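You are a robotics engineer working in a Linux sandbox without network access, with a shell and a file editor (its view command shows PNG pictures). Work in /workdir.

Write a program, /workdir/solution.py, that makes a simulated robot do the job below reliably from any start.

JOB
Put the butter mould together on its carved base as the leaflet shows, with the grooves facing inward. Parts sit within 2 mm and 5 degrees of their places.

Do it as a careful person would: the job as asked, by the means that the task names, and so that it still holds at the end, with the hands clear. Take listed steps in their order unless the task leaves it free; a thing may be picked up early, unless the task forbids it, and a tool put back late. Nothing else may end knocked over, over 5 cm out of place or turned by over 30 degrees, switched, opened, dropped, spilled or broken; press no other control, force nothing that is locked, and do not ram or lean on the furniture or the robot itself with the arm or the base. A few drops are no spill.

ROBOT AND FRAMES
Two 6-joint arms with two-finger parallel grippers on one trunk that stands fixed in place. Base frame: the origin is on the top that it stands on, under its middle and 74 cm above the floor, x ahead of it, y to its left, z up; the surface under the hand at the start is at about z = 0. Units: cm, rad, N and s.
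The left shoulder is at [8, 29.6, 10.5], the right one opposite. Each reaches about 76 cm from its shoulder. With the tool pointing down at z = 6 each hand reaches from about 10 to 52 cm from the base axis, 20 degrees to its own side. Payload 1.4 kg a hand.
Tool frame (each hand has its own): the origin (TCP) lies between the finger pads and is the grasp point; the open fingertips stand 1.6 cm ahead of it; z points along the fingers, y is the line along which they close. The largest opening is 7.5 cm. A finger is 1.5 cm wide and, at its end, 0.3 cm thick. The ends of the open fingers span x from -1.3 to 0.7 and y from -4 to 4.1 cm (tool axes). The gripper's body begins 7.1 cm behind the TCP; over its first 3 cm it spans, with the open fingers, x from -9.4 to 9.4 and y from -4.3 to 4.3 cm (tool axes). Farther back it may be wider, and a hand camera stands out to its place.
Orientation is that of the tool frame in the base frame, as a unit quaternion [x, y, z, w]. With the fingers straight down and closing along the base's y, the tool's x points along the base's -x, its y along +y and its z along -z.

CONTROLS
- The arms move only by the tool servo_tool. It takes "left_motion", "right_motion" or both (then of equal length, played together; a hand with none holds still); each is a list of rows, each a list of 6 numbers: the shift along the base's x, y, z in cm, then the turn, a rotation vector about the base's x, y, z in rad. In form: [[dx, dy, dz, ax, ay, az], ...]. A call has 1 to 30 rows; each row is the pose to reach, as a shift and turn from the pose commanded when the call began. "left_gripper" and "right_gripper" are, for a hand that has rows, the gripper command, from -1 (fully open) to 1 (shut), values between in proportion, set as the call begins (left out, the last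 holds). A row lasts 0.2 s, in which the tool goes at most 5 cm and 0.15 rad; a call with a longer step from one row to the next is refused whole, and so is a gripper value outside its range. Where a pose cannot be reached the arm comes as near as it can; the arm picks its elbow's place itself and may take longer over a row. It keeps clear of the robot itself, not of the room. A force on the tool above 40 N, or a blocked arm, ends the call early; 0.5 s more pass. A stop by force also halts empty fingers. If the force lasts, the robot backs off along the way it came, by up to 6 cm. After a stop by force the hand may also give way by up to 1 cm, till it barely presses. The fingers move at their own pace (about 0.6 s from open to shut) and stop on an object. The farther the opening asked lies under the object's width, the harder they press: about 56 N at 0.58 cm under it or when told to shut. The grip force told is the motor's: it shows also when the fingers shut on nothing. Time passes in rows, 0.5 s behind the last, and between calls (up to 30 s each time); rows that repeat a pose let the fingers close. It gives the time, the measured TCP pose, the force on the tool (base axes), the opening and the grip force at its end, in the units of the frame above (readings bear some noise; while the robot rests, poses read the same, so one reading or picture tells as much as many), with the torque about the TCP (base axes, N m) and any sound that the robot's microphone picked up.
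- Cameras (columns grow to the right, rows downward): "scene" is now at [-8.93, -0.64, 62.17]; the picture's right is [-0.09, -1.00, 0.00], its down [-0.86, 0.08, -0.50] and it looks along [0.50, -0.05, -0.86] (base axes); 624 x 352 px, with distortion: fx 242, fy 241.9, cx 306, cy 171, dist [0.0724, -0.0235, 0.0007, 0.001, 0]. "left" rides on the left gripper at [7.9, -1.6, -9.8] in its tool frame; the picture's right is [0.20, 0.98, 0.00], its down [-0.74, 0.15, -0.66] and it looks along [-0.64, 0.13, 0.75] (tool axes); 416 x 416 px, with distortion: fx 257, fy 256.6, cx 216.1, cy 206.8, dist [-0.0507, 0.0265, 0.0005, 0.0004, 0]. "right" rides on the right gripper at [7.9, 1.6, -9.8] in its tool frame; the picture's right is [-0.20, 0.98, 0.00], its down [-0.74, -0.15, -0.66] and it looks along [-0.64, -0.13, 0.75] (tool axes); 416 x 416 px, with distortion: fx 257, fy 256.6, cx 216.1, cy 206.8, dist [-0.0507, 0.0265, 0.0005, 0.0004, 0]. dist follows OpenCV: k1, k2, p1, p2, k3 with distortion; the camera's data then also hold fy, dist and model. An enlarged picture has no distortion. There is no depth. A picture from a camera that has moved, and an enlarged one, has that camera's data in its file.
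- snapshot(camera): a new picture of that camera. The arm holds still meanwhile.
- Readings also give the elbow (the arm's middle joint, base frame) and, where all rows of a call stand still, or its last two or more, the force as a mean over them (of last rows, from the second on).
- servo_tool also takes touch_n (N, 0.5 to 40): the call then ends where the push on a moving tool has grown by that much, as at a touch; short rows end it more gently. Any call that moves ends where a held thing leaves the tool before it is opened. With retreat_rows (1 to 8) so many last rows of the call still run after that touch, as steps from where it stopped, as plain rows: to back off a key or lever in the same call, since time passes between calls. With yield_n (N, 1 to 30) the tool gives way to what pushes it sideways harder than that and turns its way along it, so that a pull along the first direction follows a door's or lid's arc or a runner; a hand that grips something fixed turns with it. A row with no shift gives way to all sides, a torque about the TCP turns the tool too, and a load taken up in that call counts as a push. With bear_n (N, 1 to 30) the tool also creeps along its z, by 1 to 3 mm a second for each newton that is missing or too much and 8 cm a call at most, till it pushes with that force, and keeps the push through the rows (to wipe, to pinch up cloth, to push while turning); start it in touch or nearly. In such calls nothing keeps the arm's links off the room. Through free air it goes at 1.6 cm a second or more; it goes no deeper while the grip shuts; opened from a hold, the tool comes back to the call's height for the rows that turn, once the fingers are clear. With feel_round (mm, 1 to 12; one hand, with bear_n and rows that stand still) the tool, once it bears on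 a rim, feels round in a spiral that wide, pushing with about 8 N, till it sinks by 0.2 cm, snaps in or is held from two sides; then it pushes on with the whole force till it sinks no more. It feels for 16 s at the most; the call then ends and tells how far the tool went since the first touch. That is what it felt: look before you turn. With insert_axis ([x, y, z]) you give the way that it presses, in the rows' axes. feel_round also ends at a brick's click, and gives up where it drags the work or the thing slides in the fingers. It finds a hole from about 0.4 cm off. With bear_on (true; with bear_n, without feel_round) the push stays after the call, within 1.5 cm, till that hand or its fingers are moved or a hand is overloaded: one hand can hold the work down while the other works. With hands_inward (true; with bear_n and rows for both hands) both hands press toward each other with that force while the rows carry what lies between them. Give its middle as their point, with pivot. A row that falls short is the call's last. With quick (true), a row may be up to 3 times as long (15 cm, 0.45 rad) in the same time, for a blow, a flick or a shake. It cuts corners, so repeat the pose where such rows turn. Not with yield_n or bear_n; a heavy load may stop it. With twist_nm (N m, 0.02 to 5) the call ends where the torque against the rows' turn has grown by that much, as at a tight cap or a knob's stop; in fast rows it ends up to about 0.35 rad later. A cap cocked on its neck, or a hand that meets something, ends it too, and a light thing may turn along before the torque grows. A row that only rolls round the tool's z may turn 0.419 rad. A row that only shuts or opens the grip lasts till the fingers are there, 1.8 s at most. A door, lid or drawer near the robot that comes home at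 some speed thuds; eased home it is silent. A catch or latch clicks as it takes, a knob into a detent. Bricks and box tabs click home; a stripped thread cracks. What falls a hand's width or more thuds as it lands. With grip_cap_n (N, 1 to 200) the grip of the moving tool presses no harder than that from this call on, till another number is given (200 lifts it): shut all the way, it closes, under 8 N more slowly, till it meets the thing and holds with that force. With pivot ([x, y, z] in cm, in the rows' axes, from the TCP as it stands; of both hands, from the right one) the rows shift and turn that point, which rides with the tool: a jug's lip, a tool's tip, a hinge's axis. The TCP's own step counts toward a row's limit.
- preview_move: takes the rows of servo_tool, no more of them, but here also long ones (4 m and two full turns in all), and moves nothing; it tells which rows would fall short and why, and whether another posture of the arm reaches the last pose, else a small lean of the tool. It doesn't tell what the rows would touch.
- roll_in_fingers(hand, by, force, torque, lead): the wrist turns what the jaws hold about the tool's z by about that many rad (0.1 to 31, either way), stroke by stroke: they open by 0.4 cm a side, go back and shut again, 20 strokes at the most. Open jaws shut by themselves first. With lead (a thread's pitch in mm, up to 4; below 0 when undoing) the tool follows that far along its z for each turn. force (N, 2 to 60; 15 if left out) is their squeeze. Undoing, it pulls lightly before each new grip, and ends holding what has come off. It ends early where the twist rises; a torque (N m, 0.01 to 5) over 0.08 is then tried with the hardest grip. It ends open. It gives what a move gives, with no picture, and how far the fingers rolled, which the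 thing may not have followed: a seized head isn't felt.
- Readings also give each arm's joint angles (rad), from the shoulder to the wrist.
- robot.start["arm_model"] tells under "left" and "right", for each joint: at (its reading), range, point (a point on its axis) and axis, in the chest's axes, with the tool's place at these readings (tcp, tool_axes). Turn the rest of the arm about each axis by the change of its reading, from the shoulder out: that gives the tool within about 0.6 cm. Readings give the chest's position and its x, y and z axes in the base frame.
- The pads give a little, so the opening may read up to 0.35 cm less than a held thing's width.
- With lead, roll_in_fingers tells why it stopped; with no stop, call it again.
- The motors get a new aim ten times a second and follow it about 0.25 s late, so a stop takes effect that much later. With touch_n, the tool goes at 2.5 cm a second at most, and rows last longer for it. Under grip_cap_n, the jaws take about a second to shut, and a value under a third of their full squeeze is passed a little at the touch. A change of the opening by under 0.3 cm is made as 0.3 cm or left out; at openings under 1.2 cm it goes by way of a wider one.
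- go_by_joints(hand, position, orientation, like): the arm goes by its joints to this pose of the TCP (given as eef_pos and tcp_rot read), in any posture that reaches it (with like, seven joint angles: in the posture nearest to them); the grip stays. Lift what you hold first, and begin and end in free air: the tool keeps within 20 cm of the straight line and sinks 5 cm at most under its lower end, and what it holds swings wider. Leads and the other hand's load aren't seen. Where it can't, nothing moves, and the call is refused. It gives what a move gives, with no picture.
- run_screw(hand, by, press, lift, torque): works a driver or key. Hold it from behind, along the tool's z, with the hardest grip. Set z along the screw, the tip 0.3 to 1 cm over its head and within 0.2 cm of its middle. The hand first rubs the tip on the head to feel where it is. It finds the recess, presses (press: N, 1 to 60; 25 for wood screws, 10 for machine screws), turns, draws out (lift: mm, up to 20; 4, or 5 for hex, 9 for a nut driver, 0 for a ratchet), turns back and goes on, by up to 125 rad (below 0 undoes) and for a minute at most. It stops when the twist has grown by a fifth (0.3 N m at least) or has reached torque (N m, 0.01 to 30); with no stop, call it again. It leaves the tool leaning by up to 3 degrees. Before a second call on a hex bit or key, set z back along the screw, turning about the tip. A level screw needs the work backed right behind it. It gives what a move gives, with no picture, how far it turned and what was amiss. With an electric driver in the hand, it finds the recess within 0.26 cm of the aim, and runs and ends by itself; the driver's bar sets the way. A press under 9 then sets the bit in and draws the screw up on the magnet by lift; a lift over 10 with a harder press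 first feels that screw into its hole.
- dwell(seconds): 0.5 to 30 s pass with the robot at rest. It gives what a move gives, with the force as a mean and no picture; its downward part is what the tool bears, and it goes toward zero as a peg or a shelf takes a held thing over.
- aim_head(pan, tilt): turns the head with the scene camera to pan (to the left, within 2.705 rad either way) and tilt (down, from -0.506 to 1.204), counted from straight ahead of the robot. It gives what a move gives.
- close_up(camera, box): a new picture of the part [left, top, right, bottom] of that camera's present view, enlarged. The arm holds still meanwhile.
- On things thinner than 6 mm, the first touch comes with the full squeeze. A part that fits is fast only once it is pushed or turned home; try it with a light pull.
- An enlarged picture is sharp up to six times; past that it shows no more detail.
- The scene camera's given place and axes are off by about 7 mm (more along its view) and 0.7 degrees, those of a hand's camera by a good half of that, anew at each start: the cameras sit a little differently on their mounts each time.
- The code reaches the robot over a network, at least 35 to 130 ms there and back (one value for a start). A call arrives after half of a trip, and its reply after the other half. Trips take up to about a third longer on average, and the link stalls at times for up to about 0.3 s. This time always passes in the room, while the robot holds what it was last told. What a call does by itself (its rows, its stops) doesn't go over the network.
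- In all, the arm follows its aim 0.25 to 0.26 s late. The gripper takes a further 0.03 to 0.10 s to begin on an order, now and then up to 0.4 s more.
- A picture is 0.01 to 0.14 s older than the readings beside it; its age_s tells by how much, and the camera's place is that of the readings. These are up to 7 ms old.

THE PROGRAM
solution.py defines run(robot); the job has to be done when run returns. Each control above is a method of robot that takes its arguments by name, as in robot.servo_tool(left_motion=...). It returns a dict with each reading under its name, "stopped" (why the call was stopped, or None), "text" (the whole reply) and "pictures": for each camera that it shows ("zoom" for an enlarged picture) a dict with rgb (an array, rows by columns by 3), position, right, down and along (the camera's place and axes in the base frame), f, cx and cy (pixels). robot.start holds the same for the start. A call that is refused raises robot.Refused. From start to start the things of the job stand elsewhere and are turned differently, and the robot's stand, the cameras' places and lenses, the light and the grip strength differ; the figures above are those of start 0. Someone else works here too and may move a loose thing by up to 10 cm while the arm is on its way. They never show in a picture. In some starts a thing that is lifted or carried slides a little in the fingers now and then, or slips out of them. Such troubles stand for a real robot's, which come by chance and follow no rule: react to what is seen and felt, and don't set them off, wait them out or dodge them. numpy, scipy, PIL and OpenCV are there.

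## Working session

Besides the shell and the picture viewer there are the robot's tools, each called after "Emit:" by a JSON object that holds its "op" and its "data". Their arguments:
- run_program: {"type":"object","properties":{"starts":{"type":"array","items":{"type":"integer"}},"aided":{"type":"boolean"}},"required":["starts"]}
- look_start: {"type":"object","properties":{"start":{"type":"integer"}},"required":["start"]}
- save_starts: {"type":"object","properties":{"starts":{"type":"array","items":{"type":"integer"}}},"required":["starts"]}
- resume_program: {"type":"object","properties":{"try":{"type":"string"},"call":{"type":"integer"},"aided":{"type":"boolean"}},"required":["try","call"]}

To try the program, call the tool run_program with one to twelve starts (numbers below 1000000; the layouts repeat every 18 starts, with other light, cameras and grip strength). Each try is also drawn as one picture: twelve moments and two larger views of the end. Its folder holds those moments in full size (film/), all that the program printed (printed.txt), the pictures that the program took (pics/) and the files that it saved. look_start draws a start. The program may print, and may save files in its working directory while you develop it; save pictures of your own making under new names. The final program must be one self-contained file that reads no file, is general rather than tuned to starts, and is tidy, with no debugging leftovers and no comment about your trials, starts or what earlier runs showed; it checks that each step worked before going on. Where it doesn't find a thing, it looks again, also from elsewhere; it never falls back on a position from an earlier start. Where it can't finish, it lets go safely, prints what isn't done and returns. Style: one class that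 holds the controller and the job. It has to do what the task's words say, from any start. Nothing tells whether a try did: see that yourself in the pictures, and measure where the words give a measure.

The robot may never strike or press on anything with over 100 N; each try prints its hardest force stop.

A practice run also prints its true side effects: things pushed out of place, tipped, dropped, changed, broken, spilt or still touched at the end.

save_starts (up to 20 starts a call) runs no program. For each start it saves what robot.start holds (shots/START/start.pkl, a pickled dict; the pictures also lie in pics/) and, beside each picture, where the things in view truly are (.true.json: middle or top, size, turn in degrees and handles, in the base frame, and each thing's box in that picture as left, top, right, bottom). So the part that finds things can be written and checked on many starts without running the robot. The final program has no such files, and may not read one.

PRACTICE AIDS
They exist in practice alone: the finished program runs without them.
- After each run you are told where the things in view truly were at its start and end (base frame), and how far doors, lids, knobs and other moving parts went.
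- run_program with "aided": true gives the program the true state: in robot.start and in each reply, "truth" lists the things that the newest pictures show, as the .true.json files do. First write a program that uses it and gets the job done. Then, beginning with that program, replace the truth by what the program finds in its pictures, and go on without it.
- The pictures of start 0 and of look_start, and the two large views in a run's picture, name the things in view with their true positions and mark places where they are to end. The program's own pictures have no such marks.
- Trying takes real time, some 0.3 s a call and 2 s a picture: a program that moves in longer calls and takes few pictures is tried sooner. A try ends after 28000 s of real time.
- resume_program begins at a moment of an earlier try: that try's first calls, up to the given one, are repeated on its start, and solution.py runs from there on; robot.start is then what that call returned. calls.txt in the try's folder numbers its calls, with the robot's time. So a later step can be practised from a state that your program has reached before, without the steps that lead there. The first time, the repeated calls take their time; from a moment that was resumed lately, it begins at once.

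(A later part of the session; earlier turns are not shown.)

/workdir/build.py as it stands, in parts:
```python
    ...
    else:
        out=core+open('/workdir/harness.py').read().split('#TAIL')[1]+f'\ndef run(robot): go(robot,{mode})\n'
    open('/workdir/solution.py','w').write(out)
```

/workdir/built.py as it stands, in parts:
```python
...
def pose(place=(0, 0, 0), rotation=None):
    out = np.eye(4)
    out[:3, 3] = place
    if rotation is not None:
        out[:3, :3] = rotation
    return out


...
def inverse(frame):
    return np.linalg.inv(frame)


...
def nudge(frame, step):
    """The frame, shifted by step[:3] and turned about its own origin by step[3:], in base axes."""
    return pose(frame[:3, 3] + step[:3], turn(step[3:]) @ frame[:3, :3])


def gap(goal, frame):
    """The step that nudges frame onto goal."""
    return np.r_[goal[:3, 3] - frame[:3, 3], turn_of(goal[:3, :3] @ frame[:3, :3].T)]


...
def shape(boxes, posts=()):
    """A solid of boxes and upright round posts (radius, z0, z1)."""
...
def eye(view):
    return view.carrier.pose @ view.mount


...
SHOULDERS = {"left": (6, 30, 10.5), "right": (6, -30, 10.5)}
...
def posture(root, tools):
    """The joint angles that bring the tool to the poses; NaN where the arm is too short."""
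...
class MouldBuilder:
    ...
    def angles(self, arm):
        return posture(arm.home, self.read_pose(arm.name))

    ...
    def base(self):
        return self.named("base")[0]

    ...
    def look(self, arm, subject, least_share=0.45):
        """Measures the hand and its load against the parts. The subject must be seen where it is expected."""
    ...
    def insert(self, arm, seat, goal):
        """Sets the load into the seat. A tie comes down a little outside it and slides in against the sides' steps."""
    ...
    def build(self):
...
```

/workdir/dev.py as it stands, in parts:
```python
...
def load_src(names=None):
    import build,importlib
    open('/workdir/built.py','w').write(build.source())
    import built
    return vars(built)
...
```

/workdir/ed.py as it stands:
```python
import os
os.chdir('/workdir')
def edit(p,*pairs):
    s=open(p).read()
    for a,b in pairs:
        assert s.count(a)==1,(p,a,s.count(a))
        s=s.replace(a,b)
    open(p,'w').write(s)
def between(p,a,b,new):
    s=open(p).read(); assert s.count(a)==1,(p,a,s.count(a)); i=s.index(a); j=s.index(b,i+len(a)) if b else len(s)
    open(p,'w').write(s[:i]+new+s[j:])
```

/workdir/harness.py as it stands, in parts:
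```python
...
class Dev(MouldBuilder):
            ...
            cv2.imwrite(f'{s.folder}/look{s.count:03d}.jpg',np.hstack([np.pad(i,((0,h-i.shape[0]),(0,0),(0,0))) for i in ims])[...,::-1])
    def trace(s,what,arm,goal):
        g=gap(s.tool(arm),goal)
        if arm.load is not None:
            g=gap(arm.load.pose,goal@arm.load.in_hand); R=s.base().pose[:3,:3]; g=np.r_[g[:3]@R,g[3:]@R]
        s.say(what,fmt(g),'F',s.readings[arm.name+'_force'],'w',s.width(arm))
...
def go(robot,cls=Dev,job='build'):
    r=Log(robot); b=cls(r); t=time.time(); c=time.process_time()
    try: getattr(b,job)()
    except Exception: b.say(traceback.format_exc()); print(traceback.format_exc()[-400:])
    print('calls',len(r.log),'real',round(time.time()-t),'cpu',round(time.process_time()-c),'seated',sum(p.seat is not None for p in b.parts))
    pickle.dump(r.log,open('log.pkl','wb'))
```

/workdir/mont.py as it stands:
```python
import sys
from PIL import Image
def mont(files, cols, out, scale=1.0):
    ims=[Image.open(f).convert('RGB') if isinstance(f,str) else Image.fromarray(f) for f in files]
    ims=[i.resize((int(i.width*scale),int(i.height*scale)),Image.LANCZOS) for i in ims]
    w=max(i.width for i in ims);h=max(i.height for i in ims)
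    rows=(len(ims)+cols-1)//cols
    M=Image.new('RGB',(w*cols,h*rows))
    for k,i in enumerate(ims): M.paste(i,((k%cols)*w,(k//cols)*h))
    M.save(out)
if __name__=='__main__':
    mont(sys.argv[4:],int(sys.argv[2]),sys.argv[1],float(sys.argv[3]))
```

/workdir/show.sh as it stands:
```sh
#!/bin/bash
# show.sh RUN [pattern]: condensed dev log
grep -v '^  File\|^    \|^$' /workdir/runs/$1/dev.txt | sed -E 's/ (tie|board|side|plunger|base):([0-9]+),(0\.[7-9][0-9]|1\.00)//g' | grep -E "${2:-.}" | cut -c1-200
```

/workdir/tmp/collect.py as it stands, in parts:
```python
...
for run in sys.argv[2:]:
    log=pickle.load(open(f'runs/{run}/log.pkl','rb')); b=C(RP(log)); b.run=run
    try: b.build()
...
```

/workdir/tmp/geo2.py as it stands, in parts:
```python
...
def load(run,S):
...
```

View /workdir/tmp/v.jpg

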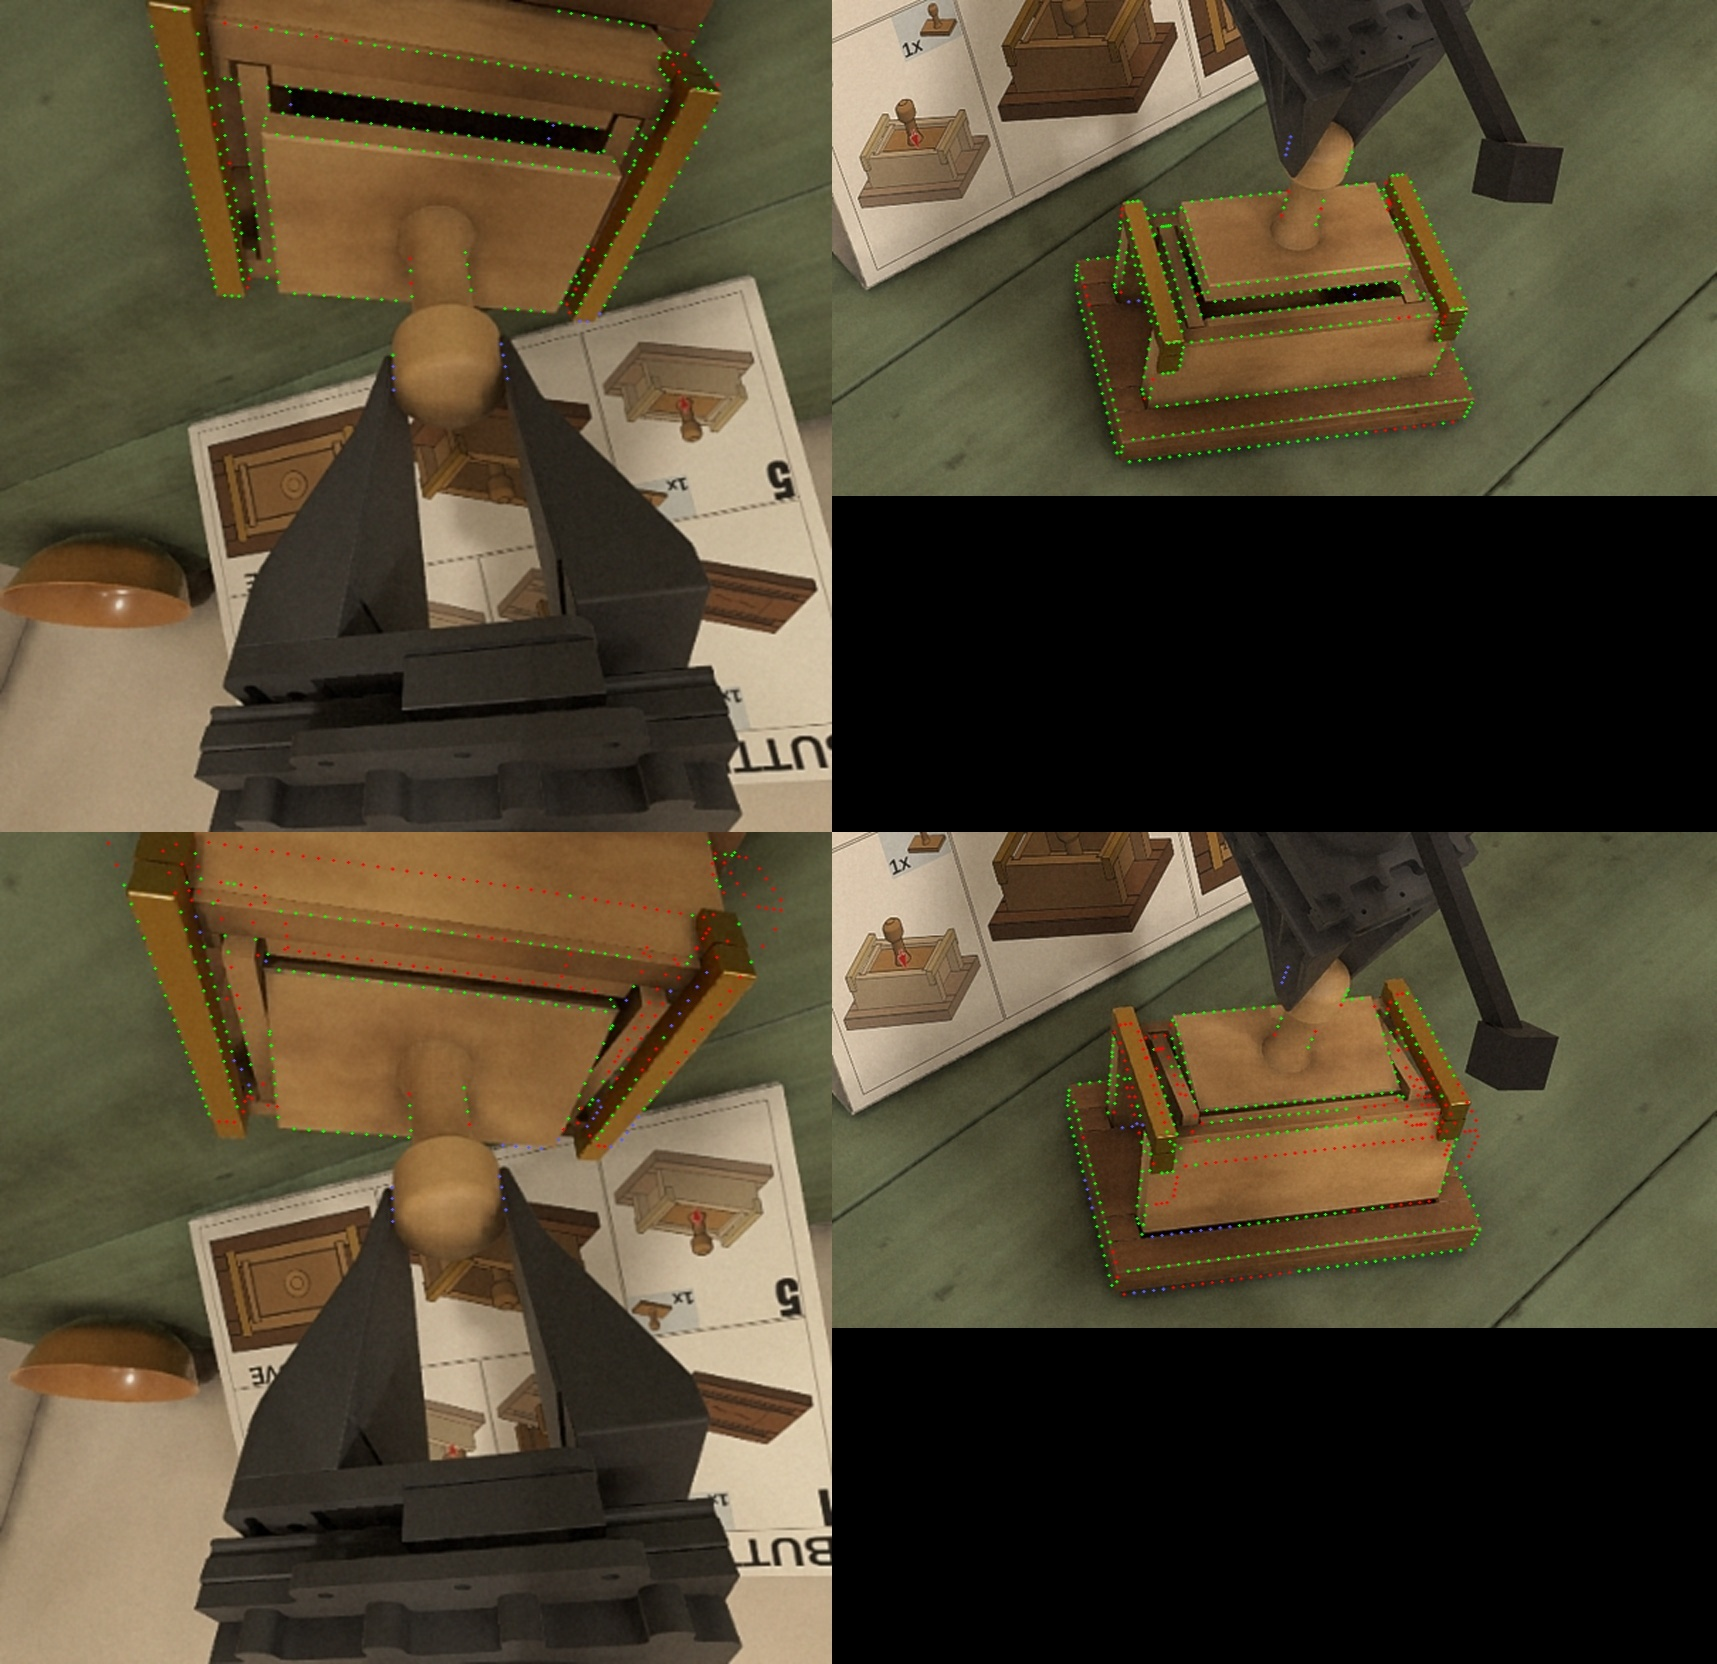

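```bash
cd /workdir && cat > tmp/settle_stats.py <<'E'
import sys; sys.path.insert(0,'/workdir')
from dev import *
G=load_src(); globals().update(G)
np.set_printoptions(precision=1,suppress=True,linewidth=190)
def rp(r,n): return pose(r[f'{n}_eef_pos'],Rotation.from_quat(r[f'{n}_tcp_rot']).as_matrix())
out=[]
for d in sorted(glob.glob('runs/01[345]_*')):
    log=pickle.load(open(d+'/log.pkl','rb'))
    aim={n:rp(log[0][2],n) for n in SHOULDERS}; last=log[0][2]
    for i,(name,kw,r) in enumerate(log):
        if name!='servo_tool': continue
        n='left' if 'left_motion' in kw else 'right'; home=pose(SHOULDERS[n])
        rows=np.array(kw[n+'_motion']); tools=np.array([nudge(aim[n],x) for x in rows])
        ok=not r['stopped'] and not any('out of reach' in k for k in r)
        q=posture(home,tools); qm=posture(home,rp(r,n)); q0=posture(home,rp(last,n))
        if len(rows) in(17,21): out.append((d,i,n,len(rows),q[-1],qm,q0,r[n+'_gripper_width']))
        aim[n]=tools[-1] if ok else rp(r,n); last=r
pickle.dump(out,open('tmp/settles.pkl','wb'))
E
python3 tmp/settle_stats.py; cat > tmp/settle2.py <<'E'
import pickle,numpy as np
np.set_printoptions(precision=1,suppress=True,linewidth=190)
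o=pickle.load(open('tmp/settles.pkl','rb'))
for d in ('runs/015_start65','runs/015_start54'):
  for e in o:
    if e[0]==d: print(e[1],e[3],'cmd-meas',(e[4]-e[5])*1e3,'cmd-start',(e[4]-e[6])*1e3,'q',np.round(e[4][1:4],1),e[7])
E
python3 tmp/settle2.py
```

```text
26 17 cmd-meas [ 0.7 -0.6 -2.1  3.9  0.2  2.3] cmd-start [ 6.2  6.8 -2.9  1.1 -2.3  1.6] q [-0.   0.5  1.1] 3.4
35 17 cmd-meas [ 0.3 -7.3 -0.4 -0.   3.5  2.3] cmd-start [ 0.3  2.7 -7.9 -2.6  3.5  0.6] q [0.2 0.2 1.2] 1.35
38 17 cmd-meas [-1.2 -3.5 -5.8  3.3  3.1  1. ] cmd-start [  4.8 -10.5  15.5 -15.6  -0.9   8.5] q [0.2 0.2 1.2] 1.35
41 21 cmd-meas [ 1.6 -4.7 -1.  -2.  -1.3  3.5] cmd-start [  0.1   2.4  27.8 -35.9   2.1   2.1] q [0.2 0.2 1.1] 1.35
60 17 cmd-meas [-1.7  3.2 -1.9  1.9  1.8  0. ] cmd-start [-0.6  3.3  1.  -1.8 -6.3  1.4] q [0.3 0.2 1.2] 3.34
70 17 cmd-meas [ 2.1 -3.9 -9.8  7.6  5.2  0.4] cmd-start [ 5.5 -2.   7.7 -4.8  2.3  9.2] q [ 0.5 -0.2  1.3] 1.35
73 17 cmd-meas [ 0.3 -2.9 -9.5  7.8  3.9  0.4] cmd-start [ 5.4 -4.5 -0.7 -4.4  7.5 -1.5] q [ 0.5 -0.2  1.3] 1.35
76 21 cmd-meas [ 2.1 -4.1 -5.9  3.7  4.1  2.7] cmd-start [  1.5   0.6  24.2 -28.1   4.4   0.7] q [ 0.5 -0.2  1.3] 1.35
94 17 cmd-meas [ 0.5 -0.7  1.7 -3.4  2.8  1.8] cmd-start [-0.3  1.5  7.5 -5.4  2.1 -1.1] q [ 0.5 -0.1  1.1] 2.75
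103 17 cmd-meas [ 3.5 -1.8 -1.8  0.2 -0.9  3.7] cmd-start [ 2.6  4.7 -4.4 -4.5  3.   5. ] q [ 0.4 -0.3  1.4] 0.7
106 17 cmd-meas [ 2.1 -2.3 -1.  -0.1 -1.2 -1.1] cmd-start [  6.2  -3.1  26.1 -29.1   2.2  -0.9] q [ 0.4 -0.3  1.3] 0.7
109 21 cmd-meas [ 3.4 -1.  -0.6  4.3 -4.5  6.8] cmd-start [  0.3  -5.4  44.2 -41.1  -0.7  -0.3] q [ 0.4 -0.2  1.3] 0.7
114 17 cmd-meas [ 3.6  8.9 11.1  1.2  5.6  5.9] cmd-start [-4.6 10.6  7.8  2.8 14.9 -7.7] q [ 0.4 -0.1  1.1] 0.7
118 17 cmd-meas [ 1.  -2.  -2.2  0.8 -0.1  4.6] cmd-start [-0.5  5.5 -3.3  1.6  3.5  1.5] q [ 0.5 -0.3  1.4] 0.7
121 21 cmd-meas [ 3.7  1.4 -9.4  4.9 -4.9  4.9] cmd-start [  0.4  -8.8  41.6 -63.4   0.6   1.2] q [ 0.4 -0.3  1.3] 0.7
139 17 cmd-meas [-1.4 -4.1  0.7 -1.   1.7  1.5] cmd-start [ 1.4 -4.5 13.5 -9.4  1.8  6.3] q [ 0.8 -0.6  1.2] 4.5
148 17 cmd-meas [-1.   1.2 -5.7 -0.5 -0.9 -0.3] cmd-start [ 0.   9.7 -6.4 -2.2 -2.8  1.2] q [0.2 0.1 0.9] 0.7
151 17 cmd-meas [ 0.2 -2.8  2.  -8.4  1.4  0.8] cmd-start [ -1.6  -7.8  28.5 -38.    2.7  -1.9] q [0.2 0.1 0.8] 0.7
154 21 cmd-meas [  5.1  -0.3  -2.7   3.  -10.    6.7] cmd-start [  0.6   1.4  36.3 -45.   -0.3   3.6] q [0.2 0.1 0.8] 0.7
172 17 cmd-meas [ 1.4 -1.2  0.7  0.7 -1.6  1.1] cmd-start [ 0.8  2.6  9.8 -9.9 -5.8  6.7] q [ 0.6 -0.1  1. ] 3.1
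181 17 cmd-meas [ 1.4 -4.5 -8.4  6.  -1.9  3.1] cmd-start [ 2.4  4.5 -9.   1.   2.7  0.5] q [ 0.4 -0.2  1.2] 1.03
184 17 cmd-meas [ 0.6 -5.5 -3.3  0.  -0.3  2.3] cmd-start [ 0.9 -4.6 -5.2  3.5 -4.4  8.4] q [ 0.4 -0.2  1.2] 1.03
187 21 cmd-meas [ 2.4 -2.6 -8.3  2.9 -4.7  6.8] cmd-start [  1.5  -7.6  38.4 -43.4  -1.    4.1] q [ 0.4 -0.1  1.2] 1.03
189 17 cmd-meas [  4.7  -5.8   3.9 -13.3   0.3   5.2] cmd-start [12.5 -0.5 -1.8 -5.8 -5.9 16.8] q [ 0.4 -0.1  1.1] 1.03
205 17 cmd-meas [ 2.1 -5.4  6.8 -3.5 -1.  -0.9] cmd-start [  0.2  -0.7  17.9 -12.4  -2.2   1.4] q [ 1.  -0.8  0.7] 3.13
214 17 cmd-meas [  3.   -3.6  -8.5 -12.1  -3.1   2.8] cmd-start [  4.2  -2.   -9.7 -10.3  -6.5   1.3] q [0.1 0.3 0.6] 1.03
217 17 cmd-meas [ 2.3 -9.9 -6.9 -8.6 -3.8  2.2] cmd-start [  6.    4.4  -6.4 -33.7  -4.4  14.2] q [0.1 0.3 0.6] 1.03
220 21 cmd-meas [  4.7  -6.6  -6.4 -14.  -10.2   8. ] cmd-start [  0.9  -3.7  25.1 -46.4  -0.1   1.4] q [0.1 0.3 0.6] 1.03
222 17 cmd-meas [  2.2   0.6  -1.8 -14.8  -5.9   4.9] cmd-start [ -7.2  -7.1   7.8 -21.2  -3.2  -0.5] q [0.1 0.3 0.5] 1.03
238 17 cmd-meas [ 1.3 -0.1  1.5 -3.2  2.1  2.3] cmd-start [ 4.   3.6 -0.2 -4.7 -0.   1.9] q [ 0.5 -0.2  1. ] 5.04
247 17 cmd-meas [ 2.2 -7.6 -4.2 -1.7 -0.3  2.2] cmd-start [ -1.9   3.7 -11.4   0.1   3.5  -0.8] q [ 0.3 -0.3  1.3] 2.83
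250 17 cmd-meas [ 3.8 -9.1 -0.5  1.1 -0.8  3.8] cmd-start [  4.4 -25.2  31.4 -33.9   4.6   2. ] q [ 0.3 -0.3  1.3] 2.83
253 21 cmd-meas [ 4.4 -3.7  1.9 -3.3 -0.6  4.6] cmd-start [  3.3 -15.7  47.4 -38.7  -0.6   3.5] q [ 0.3 -0.3  1.3] 2.83
269 17 cmd-meas [  1.8  -5.7   6.1 -10.2  -2.2   3.5] cmd-start [ -1.7   9.3 -21.4   0.9  -5.7  -2.2] q [ 0.4 -0.4  1.4] 2.83
272 17 cmd-meas [-0.9 -9.8  1.8 -3.5  6.3  0.2] cmd-start [ -8.2   1.6  13.5 -10.4  19.3   4.8] q [ 0.4 -0.4  1.4] 2.83
275 21 cmd-meas [ 1.8  4.6 -2.6  5.2  0.8  4.7] cmd-start [ -2.3 -17.9  55.1 -47.4   9.2  -3. ] q [ 0.4 -0.4  1.4] 2.83
280 17 cmd-meas [-16.5 100.   58.  -70.   46.9 -10.3] cmd-start [-16.8  89.8  75.1 -82.8  44.1 -11.5] q [ 0.5 -0.3  1.3] 2.85
28 17 cmd-meas [ 0.1 -0.5  1.2 -1.5 -2.8  0.6] cmd-start [-4.3  1.9  4.  -2.6 -3.4 -0. ] q [ 0.4 -0.   1.2] 3.4
37 17 cmd-meas [ 1.3 -5.4 -2.3  2.6  0.2  2.9] cmd-start [ 3.1  2.3 -7.6 -0.5 -2.5  4.9] q [ 0.3 -0.   1.3] 1.35
40 17 cmd-meas [ 0.5 -3.8 -2.9  2.2  2.5 -0.5] cmd-start [  4.5 -12.7  24.5 -26.8  -3.8   5.7] q [0.3 0.  1.2] 1.35
43 21 cmd-meas [ 3.1 -3.2 -5.2  5.8 -2.6  1.8] cmd-start [ -3.   -1.   30.6 -34.4   5.2  -4.3] q [0.3 0.1 1.2] 1.35
62 17 cmd-meas [ 2.1  0.3 -0.8  3.7 -0.4  1.6] cmd-start [  4.5   0.5   8.3 -10.3  -0.8   6.3] q [-0.4  0.8  1.1] 3.37
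72 17 cmd-meas [-0.3 -3.6 -9.   8.2 -2.   2.5] cmd-start [ -0.9   4.4 -15.4   7.3   9.3   4. ] q [ 0.5 -0.2  1.3] 1.35
76 17 cmd-meas [ 1.2 -5.6 -6.5  5.   1.6 -1.2] cmd-start [-16.1 -13.4   6.8 -16.9  26.6 -20.5] q [ 0.5 -0.3  1.3] 1.35
79 21 cmd-meas [ 1.7 -0.6 -6.7  3.9 -4.2  3.5] cmd-start [ -1.1  -0.6  29.3 -32.7   2.9  -3.2] q [ 0.5 -0.2  1.3] 1.35
99 17 cmd-meas [-0.1 -0.9  1.2  1.9 -0.7 -0.9] cmd-start [ 0.4  1.1  6.  -1.6  6.7  0.7] q [-0.2  0.7  1. ] 2.74
108 17 cmd-meas [ 0.  -0.3 -2.5  1.3  0.  -0.2] cmd-start [  3.5   4.  -12.5   5.7  -4.5   1.6] q [ 0.4 -0.3  1.3] 0.69
111 17 cmd-meas [ 0.9 -1.5 -3.9  3.4  0.2 -0.8] cmd-start [  6.5  17.2 -18.8  15.8 -21.5   1. ] q [ 0.4 -0.4  1.3] 0.69
114 21 cmd-meas [ 1.1  3.3 -5.5  1.2 -3.   1.4] cmd-start [ -1.4  -6.4  43.8 -38.6   3.8  -3.4] q [ 0.4 -0.3  1.3] 0.69
132 17 cmd-meas [-0.9 -4.1 -0.1  3.3  0.5  3.3] cmd-start [ 2.2  4.  -0.5  1.9 -5.1  1.9] q [-0.1  0.7  1. ] 2.81
141 17 cmd-meas [ 1.7 -2.5  0.1 -2.6 -0.1  2.4] cmd-start [ -4.6   7.9 -11.7   2.9   2.1  -5.3] q [ 0.3 -0.2  1.5] 0.69
144 17 cmd-meas [-1.5 -2.  -3.1 -1.  -1.1  3.2] cmd-start [  4.4  -3.8  16.3 -16.8  -2.2  19.1] q [ 0.3 -0.2  1.5] 0.69
147 21 cmd-meas [ 1.6  0.3 -1.4 -1.2  0.2  3.5] cmd-start [  1.   -1.6  35.5 -36.   -1.8   4.2] q [ 0.3 -0.1  1.4] 0.69
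166 17 cmd-meas [ 2.4  1.5 -7.6  5.5 -6.1  8.2] cmd-start [ 0.3  8.7  1.5 -4.3 -2.  -2.1] q [ 0.8 -0.4  1.2] 3.1
176 17 cmd-meas [ 2.  -7.1 -3.6  1.7 -2.2  5. ] cmd-start [ 4.1 -3.4  6.  -6.9 -5.5  2.3] q [0.2 0.1 1.2] 1.02
179 17 cmd-meas [ 0.9 -5.1 -2.5 -1.  -0.3  5.6] cmd-start [  1.1  -3.8   7.9 -14.5  -5.   14.2] q [0.2 0.1 1.2] 1.02
182 21 cmd-meas [ 2.1 -7.6 -2.2 -0.5 -5.   3.6] cmd-start [  1.   -6.1  36.8 -41.9   1.    4.4] q [0.2 0.2 1.2] 1.02
184 17 cmd-meas [ 0.4 -1.  -5.2 -0.3 -4.2 -1.1] cmd-start [-10.7   4.4  -4.4  -6.7  -5.6 -12.3] q [0.2 0.2 1.1] 1.02
200 17 cmd-meas [-0.4  1.5 -8.6  6.1 -1.2 -1. ] cmd-start [ 2.3  7.1  2.5 -6.9 -3.7 10.4] q [ 0.9 -0.6  0.6] 6.44
209 17 cmd-meas [ 2.2 -5.4 -6.1 -7.9  9.3  5.5] cmd-start [ 0.8  0.7 -3.4 -9.8 15.3 -0.4] q [0.2 0.1 0.8] 0.99
212 17 cmd-meas [  2.2  -6.1  -0.7 -11.8   8.6   2.5] cmd-start [  0.8 -10.8  12.6 -43.4  21.   10.8] q [0.2 0.2 0.8] 0.99
215 21 cmd-meas [  0.8   0.6  -8.1 -11.8   8.3   4.1] cmd-start [  1.2   2.4  28.7 -47.1  11.2   3.8] q [0.2 0.2 0.7] 0.99
217 17 cmd-meas [ 2.3 -4.4 -0.3 -7.1  9.1  4. ] cmd-start [  6.8 -16.9  22.8 -27.6   5.6  10.3] q [0.2 0.2 0.7] 0.99
234 17 cmd-meas [  0.8   3.1 -14.1  10.2  -0.3   1. ] cmd-start [  1.1  -5.6  14.5 -14.6  -8.2   3.3] q [ 0.7 -0.6  1.2] 4.98
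243 17 cmd-meas [  0.8  -0.  -10.    3.4   1.6   0.6] cmd-start [ -1.8   8.7 -22.3   7.    2.   -0.1] q [ 0.3 -0.2  1.3] 2.84
246 17 cmd-meas [-1.5 -6.2 -7.8  1.   1.8 -0.7] cmd-start [  6.3  -9.1  14.7 -21.4   1.9   2.7] q [ 0.2 -0.2  1.3] 2.84
249 21 cmd-meas [ 2.9 -4.4 -8.4 -0.5 -1.3  1.3] cmd-start [ -2.9  -6.8  34.4 -35.5   5.7  -5.9] q [ 0.2 -0.2  1.2] 2.84
```

```bash
cd /workdir && python3 -c "
import cv2,numpy as np
ims=[cv2.imread(f'runs/015_start59/look{n:03d}.jpg') for n in (23,24,26)]
w=max(i.shape[1] for i in ims)
im=np.vstack([np.pad(i,((0,0),(0,w-i.shape[1]),(0,0))) for i in ims])
cv2.imwrite('tmp/v.jpg',cv2.resize(im,None,fx=.62,fy=.62,interpolation=cv2.INTER_AREA))"; ./show.sh 015_start59 'look|plan' | awk '$1>=90 && $1<=128'
```

```text
93 142s   look15 r sw=0.15 hand[-0.3 -1.7 0.1 | 0.06 -0.01 -0.08] st=0.6 base:135,0.60
93 142s plan board at [ 52.61 -31.37] n=1 right cost 0.5 slant 15 twist 0 pad [0.  0.  4.4] -> seat [5.8 0.  2.2]
96 146s   look16 r sw=0.00 hand[-0.6 1.9 -0.7 | -0.02 0.15 0.17] st=1.2
101 155s plan board at [ 52.62 -31.32] n=1 right cost 0.4 slant 15 twist 0 pad [ 0.  -0.   4.4] -> seat [5.8 0.  2.2]
106 160s   look17 r sw=0.14 hand[-0.1 0.2 2.2 | 0.10 -0.64 -0.12] st=1.1 load[0.4 -0.4 -0.9 | 0.35 0.11 -0.12]
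110 166s   look18 r sw=0.00 hand[-0.5 0.9 -0.6 | 0.09 -0.03 0.07] st=0.8 load[0.0 0.0 0.0 | 0.06 -0.11 -0.10]
113 171s   look19 r sw=0.00 hand[0.2 -0.5 -0.6 | -0.09 -0.07 0.03] st=1.0 load[-0.1 0.1 -0.2 | 0.02 0.19 -0.06]
117 179s   look20 r sw=0.00 hand[-0.1 -0.1 -0.4 | -0.06 -0.01 -0.09] st=0.5 load[0.7 0.0 -0.4 | 0.04 0.21 -0.01]
121 182s   look21 r sw=0.00 hand[0.1 0.7 0.8 | 0.14 -0.12 0.05] st=0.8
121 182s plan board at [ 59.3  -36.48] n=1 right cost 2.5 slant 38 twist 0 pad [0.  0.  4.4] -> seat [-5.8  0.   2.2]
126 188s   look22 r sw=0.15 hand[0.6 0.6 -1.9 | -0.01 0.40 -0.09] st=0.8
126 188s plan board at [ 59.21 -36.27] n=1 right cost 2.2 slant 30 twist 0 pad [0.  0.  4.4] -> seat [-5.8  0.   2.2]
```

View /workdir/tmp/v.jpg

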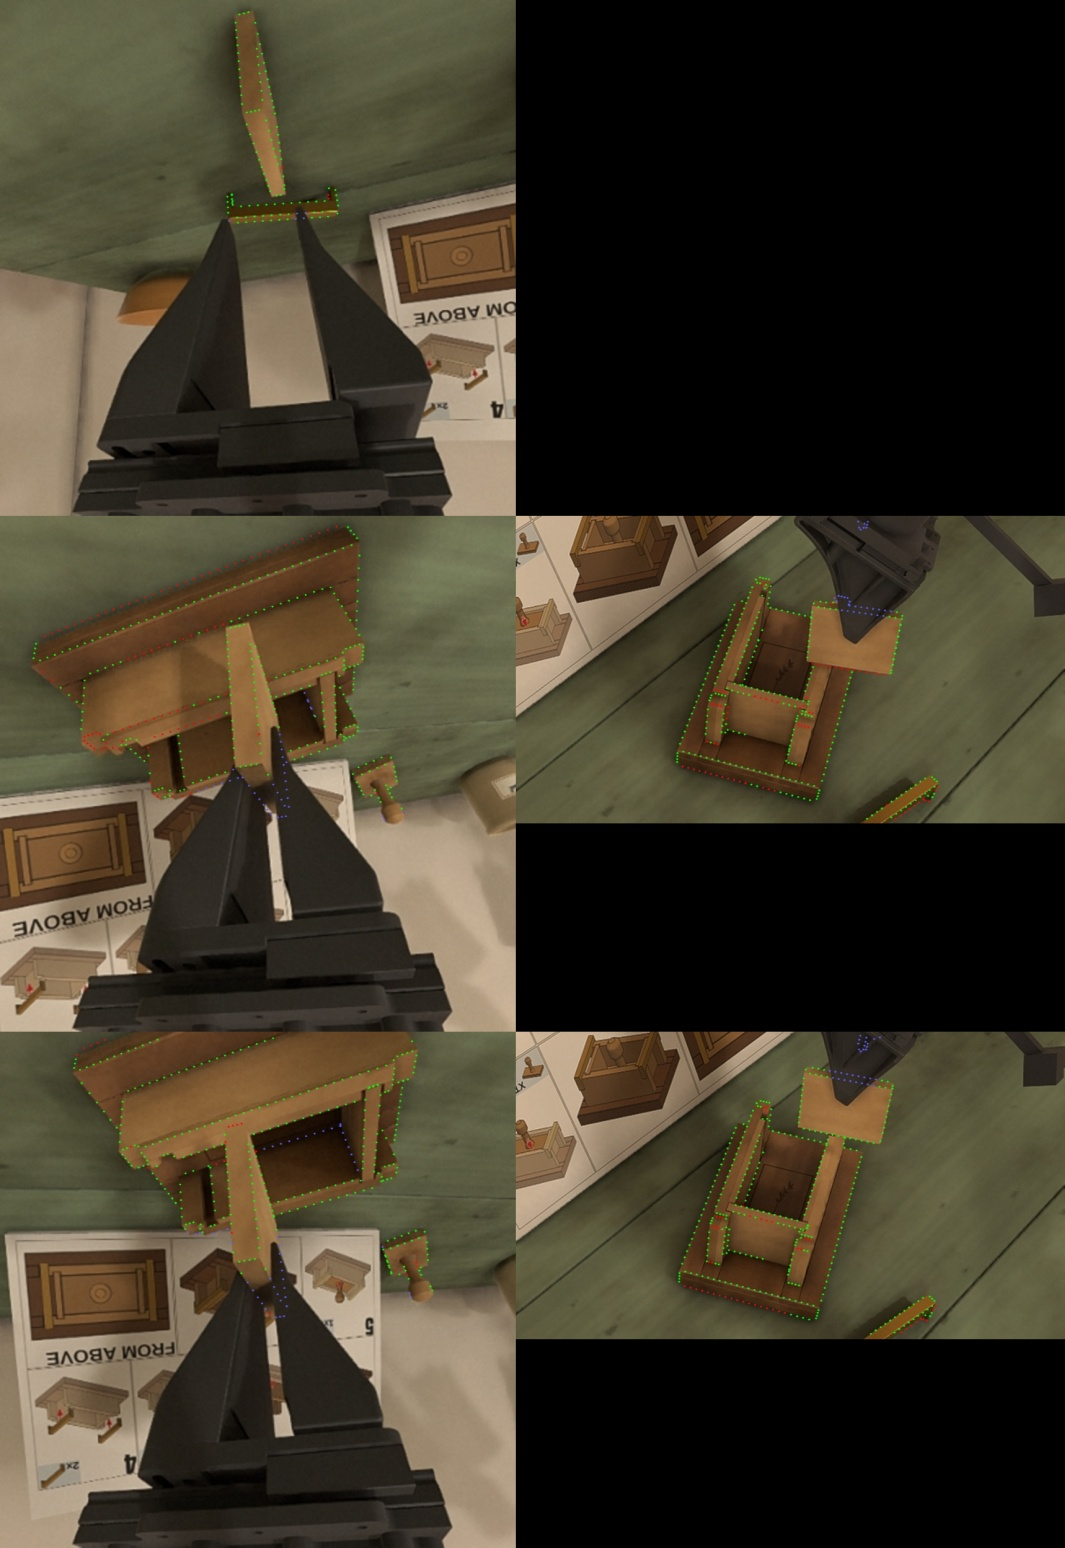

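```bash
cd /workdir && cat tmp/looks.py | head -40; cat tmp/seat2.py | head -30
```

```text
import sys; sys.path.insert(0,'/workdir')
from dev import *
G=load_src(); globals().update(G)
np.set_printoptions(precision=2,suppress=True,linewidth=170)
_logs={}
def rebuild(L):
    if L['run'] not in _logs: _logs.clear(); _logs[L['run']]=pickle.load(open(f"/workdir/runs/{L['run']}/log.pkl",'rb'))
    log=_logs[L['run']]; i=L['call']; hand=Record(pose=L['hand']); head=Record(pose=L['head']); views=[]
    if log[i][0]=='close_up':
        p=log[i][2]['pictures']['zoom']; views=[veil(make_view(p,head,camera_pose(p),L['htint']),[Record(pose=a,shape=b) for a,b in L['blocks']])]; i-=1
    p=log[i][2]['pictures'][L['arm']]
    views.insert(0,veil(make_view(p,hand,L['mount'],L['tint']),[Record(pose=hand.pose,shape=hand_shape(L['width']))]))
    parts=[]
    for k,po,rest,seat,ih,sub in L['parts']:
        q=new_part(k,po); q.rest,q.seat,q.in_hand,q.subject=rest,seat,ih,sub; parts.append(q)
    return views,parts,hand,head
import sys; sys.path.insert(0,'/workdir/tmp')
from looks import *
LL=pickle.load(open('/workdir/tmp/looks012.pkl','rb'))
SEATS['tie']=[pose((7.4,0,5.8)),pose((-7.4,0,5.8))]
prev=None
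for L in LL:
    held=[k for k,p in enumerate(L['parts']) if p[4] is not None]
    if prev and not held and L['scene'] and L['parts'][prev[0]][3] is not None:
        views,parts,hand,head=rebuild(L); part=parts[prev[0]]; base=[p for p in parts if p.kind=='base'][0]
        goal=min((q for s in SEATS[part.kind] for q in alike(part.kind,s)),key=lambda q:norm(gap(base.pose@q,part.pose)*[1,1,1,9,9,9]))
        part.pose=base.pose@goal; mid=part.shape.bounds.mean(0)
        links=[link(hand,None,hand.pose,(.3,.3,.3,.01,.01,.01)),link(head,None,head.pose,(.5,.5,.5,.01,.01,.01),views[1].mount[:3,3])]
        for p in parts:
            links.append(link(p,base,goal,(.2,.2,.2,.08,.08,.08),mid) if p is part else link(p,base,p.rest,(.08,.08,.05,.015,.015,.015)) if p.seat is not None else table_link(p,.2,.02))
        res=fit(views,parts,links,(5,3,2,2)); s0=support(res,[part])
        def err():
            g=gap(inverse(base.pose)@part.pose@pose(mid),goal@pose(mid)); return np.r_[g[:3]*10,np.degrees(g[3:])].round(1)
        e0=err(); t=time.time()
        home=base.pose@goal
        ax=X if part.kind=='side' else Y
        trials=[lifted(home@swing(mid,ax*a),h) for a in (0,-.35,.35) for h in (0,.35)]
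        s1=refind(views,parts,part,trials,(.3,.3,.3,.1,.1,.1),mid,(6,4,2.5,2))
        print(L['run'][4:],part.kind,s0[0],round(s0[1],2),e0,'|',s1[0],round(s1[1],2),err(),round(time.time()-t,1))
    prev=held
```

```bash
cd /workdir && python3 - <<'E'
from ed import *
edit('harness.py',("    def trace(s,what,arm,goal):","""    def look(s,arm,subject,*a,**k):
        if not hasattr(s,'snaps'): s.snaps={}
        n=s.robot.i-1 if hasattr(type(s.robot),'replay') else len(s.robot.log)-1
        w=s.head.wide; head=Record(**{**vars(s.head),'wide':None}); head.wide=Record(carrier=head,mount=w.mount,size=w.size,focal=w.focal,centre=w.centre,lens=w.lens)
        s.snaps[s.count+1]=pickle.dumps((n,s.parts,s.arms,head,s.room,arm,subject,a,{k:v for k,v in s.readings.items() if k!='pictures'}))
        return super().look(arm,subject,*a,**k)
    def trace(s,what,arm,goal):"""),
("    pickle.dump(r.log,open('log.pkl','wb'))","    pickle.dump(r.log,open('log.pkl','wb')); pickle.dump(getattr(b,'snaps',{}),open('snaps.pkl','wb'))"))
E
cat > tmp/replay.py <<'E'
"""replay.py RUN...: replays a run with the present code (must be the same) and writes snaps.pkl"""
import sys; sys.path.insert(0,'/workdir')
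from dev import *
load_src()
import harness
from harness import *
class R(Replay): replay=True
for run in sys.argv[1:]:
    log=pickle.load(open(f'runs/{run}/log.pkl','rb')); r=R(log); b=Dev(r); b.folder='tmp/rep'; os.makedirs(b.folder,exist_ok=True)
    try: b.build()
    except Exception as e: print('end',repr(e)[:200])
    pickle.dump(b.snaps,open(f'runs/{run}/snaps.pkl','wb')); print(run,r.i,len(log),len(b.snaps))
E
cat > tmp/snap.py <<'E'
import sys; sys.path.insert(0,'/workdir')
from dev import *
load_src()
from harness import *
class R(Replay): replay=True
_c={}
def restore(run,k,cls=Dev):
    """builder, arm, subject, args just before look k"""
    if run not in _c: _c.clear(); _c[run]=(pickle.load(open(f'/workdir/runs/{run}/log.pkl','rb')),pickle.load(open(f'/workdir/runs/{run}/snaps.pkl','rb')))
    log,snaps=_c[run]; n,parts,arms,head,room,arm,subject,a,readings=pickle.loads(snaps[k])
    b=cls.__new__(cls); b.robot=R(log); b.robot.i=n+1; b.readings=readings; b.parts,b.arms,b.head,b.room=parts,arms,head,room
    b.clutter=[]; b.chance=np.random.default_rng(1); b.folder='/workdir/tmp/rep'; b.out=sys.stdout; b.count=k-1
    return b,arm,subject,a
def keys(run): return list(pickle.load(open(f'/workdir/runs/{run}/snaps.pkl','rb')))
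E
(python3 tmp/replay.py 015_start59 015_start65 015_start54 015_start60) 2>&1 | tail -20
```

```text
304 the right hand does not see the parts where they were
The butter mould is put together.
015_start59 305 305 57
326 the right hand does not see the parts where they were
326 out of the right arm's reach
326 the plunger slipped out of the fingers
326 no way to take the plunger
326 no way to take the plunger
326 no way to take the plunger
326 no way to take the plunger
326 no way to take the plunger
326 no way to take the plunger
326 no way to take the plunger
015_start65 327 327 56
The butter mould is put together.
015_start54 263 263 49
end AssertionError((158, 'servo_tool', 'snapshot'))
015_start60 158 293 28
```

```bash
cd /workdir && cat > tmp/t1.py <<'E'
exec(open('/workdir/tmp/snap.py').read())
b,arm,subject,a=restore('015_start59',24)
print(np.degrees(arm.bias),np.degrees(np.sqrt(np.diag(arm.doubt))[6:]),gap(arm.root,arm.home),np.degrees(b.angles(arm)))
print('load in base',gap(inverse(b.base().pose)@arm.load.pose,np.eye(4)))
log=b.robot.log
for i in range(132,140):
    r=log[i][2]; print(i,log[i][0],r.get('right_eef_pos'),r.get('right_force'),r.get('right_moment'),r.get('stopped'),[k for k in r if 'sound' in k or 'hear' in k])
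for k in (17,18,22,23,26,27,28):
    b,arm,subject,a=restore('015_start59',k)
    print(k,np.degrees(arm.bias),gap(arm.root,arm.home),np.degrees(b.angles(arm)))
print(log[135][2]['text'])
E
python3 tmp/t1.py; python3 -c "
import cv2
im=cv2.imread('/workdir/runs/015_start59/look024.jpg'); cv2.imwrite('/workdir/tmp/v.jpg',im[:520])"
```

```text
[ 0.12 -1.   -0.54 -4.88 -2.    2.56] [1.02 0.58 1.   0.84 0.46 0.45] [-0.79  0.38 -0.22  0.   -0.   -0.  ] [ 12.71  23.87 -21.3   82.59  26.11 -55.67]
load in base [ 0.08  4.81 11.    0.07 -0.08 -0.01]
132 servo_tool [57.6, -35.92, 3.78] [-1.8, 1.0, -1.0] [0.04, -0.01, 0.0] None []
133 servo_tool [57.66, -35.92, 3.84] [-0.4, -1.1, -0.3] [0.03, 0.02, 0.03] None []
134 servo_tool [57.73, -35.88, 5.76] [0.9, -0.6, -0.1] [0.01, -0.01, -0.01] None []
135 servo_tool [58.05, -35.93, 15.19] [6.0, -0.7, 2.3] [-0.02, 0.03, -0.01] None []
136 servo_tool [41.18, -17.91, 15.48] [0.3, -0.3, -2.1] [-0.02, -0.08, 0.02] None []
137 snapshot None None None None []
138 snapshot None None None None []
139 close_up None None None None []
17 [ 0.02 -0.29 -0.48 -4.08 -1.48  2.18] [-0.71  0.4  -0.22 -0.   -0.   -0.  ] [ 29.31   6.24  -2.52  79.24  11.16 -41.48]
18 [ 0.09 -0.46 -0.6  -4.23 -1.82  2.3 ] [-0.81  0.46 -0.25 -0.   -0.   -0.  ] [ 28.83  22.17 -14.75  76.94  12.12 -42.3 ]
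22 [ 0.23 -0.42 -0.5  -4.59 -1.87  2.37] [-0.91  0.43 -0.29 -0.   -0.   -0.  ] [-13.71  33.29 -26.36  67.03  28.21 -44.03]
23 [ 0.4  -0.36 -0.41 -4.6  -2.1   2.62] [-0.83  0.37 -0.26  0.   -0.    0.  ] [-11.95  51.95 -51.6   72.71  23.42 -44.35]
26 [0. 0. 0. 0. 0. 0.] [0. 0. 0. 0. 0. 0.] [ 13.64  26.93 -29.03  85.59  23.85 -52.52]
27 [-0.86 -0.98 -1.4  -2.47 -1.02  1.14] [-0.42  1.08 -1.27 -0.01 -0.01 -0.01] [ 13.94  35.64 -32.72  76.49  26.18 -54.81]
28 [-0.63 -0.63 -1.65 -2.77 -1.3   1.45] [-0.8   1.02 -1.13 -0.01 -0.01 -0.01] [ 13.42  35.46 -31.68  75.3   25.95 -55.  ]
time: 203.7
left_eef_pos: [21.28, 40.34, 28.65]
left_tcp_rot: [-0.281, 0.909, 0.091, 0.294]
left_force: [0.1, -0.4, 0.2]
left_moment: [0.01, -0.03, 0.01]
left_gripper_width: 2.15
left_finger_force: 0.0
left_joint angles: [-0.592, -0.499, 0.0, 1.569, 1.447, 1.574, 0.005]
left_elbow: [-2.81, 24.1, 33.69]
right_eef_pos: [58.05, -35.93, 15.19]
right_tcp_rot: [-0.308, 0.907, 0.082, 0.276]
right_force: [6.0, -0.7, 2.3]
right_moment: [-0.02, 0.03, -0.01]
right_gripper_width: 0.7
right_finger_force: 53.7
right_joint angles: [-0.187, 0.897, 0.0, 0.452, 1.363, 1.164, -0.752]
right_elbow: [28.19, -34.19, 27.0]
right joints allow a turn about the tool's z of: [0.175, -1.222]
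chest position: [-0.01, 0.0, 10.52]
chest axes: [[1.0, 0.0, 0.0], [0.0, 1.0, 0.0], [0.0, 0.0, 1.0]]
head pan, tilt: [-0.026, 1.028]
```

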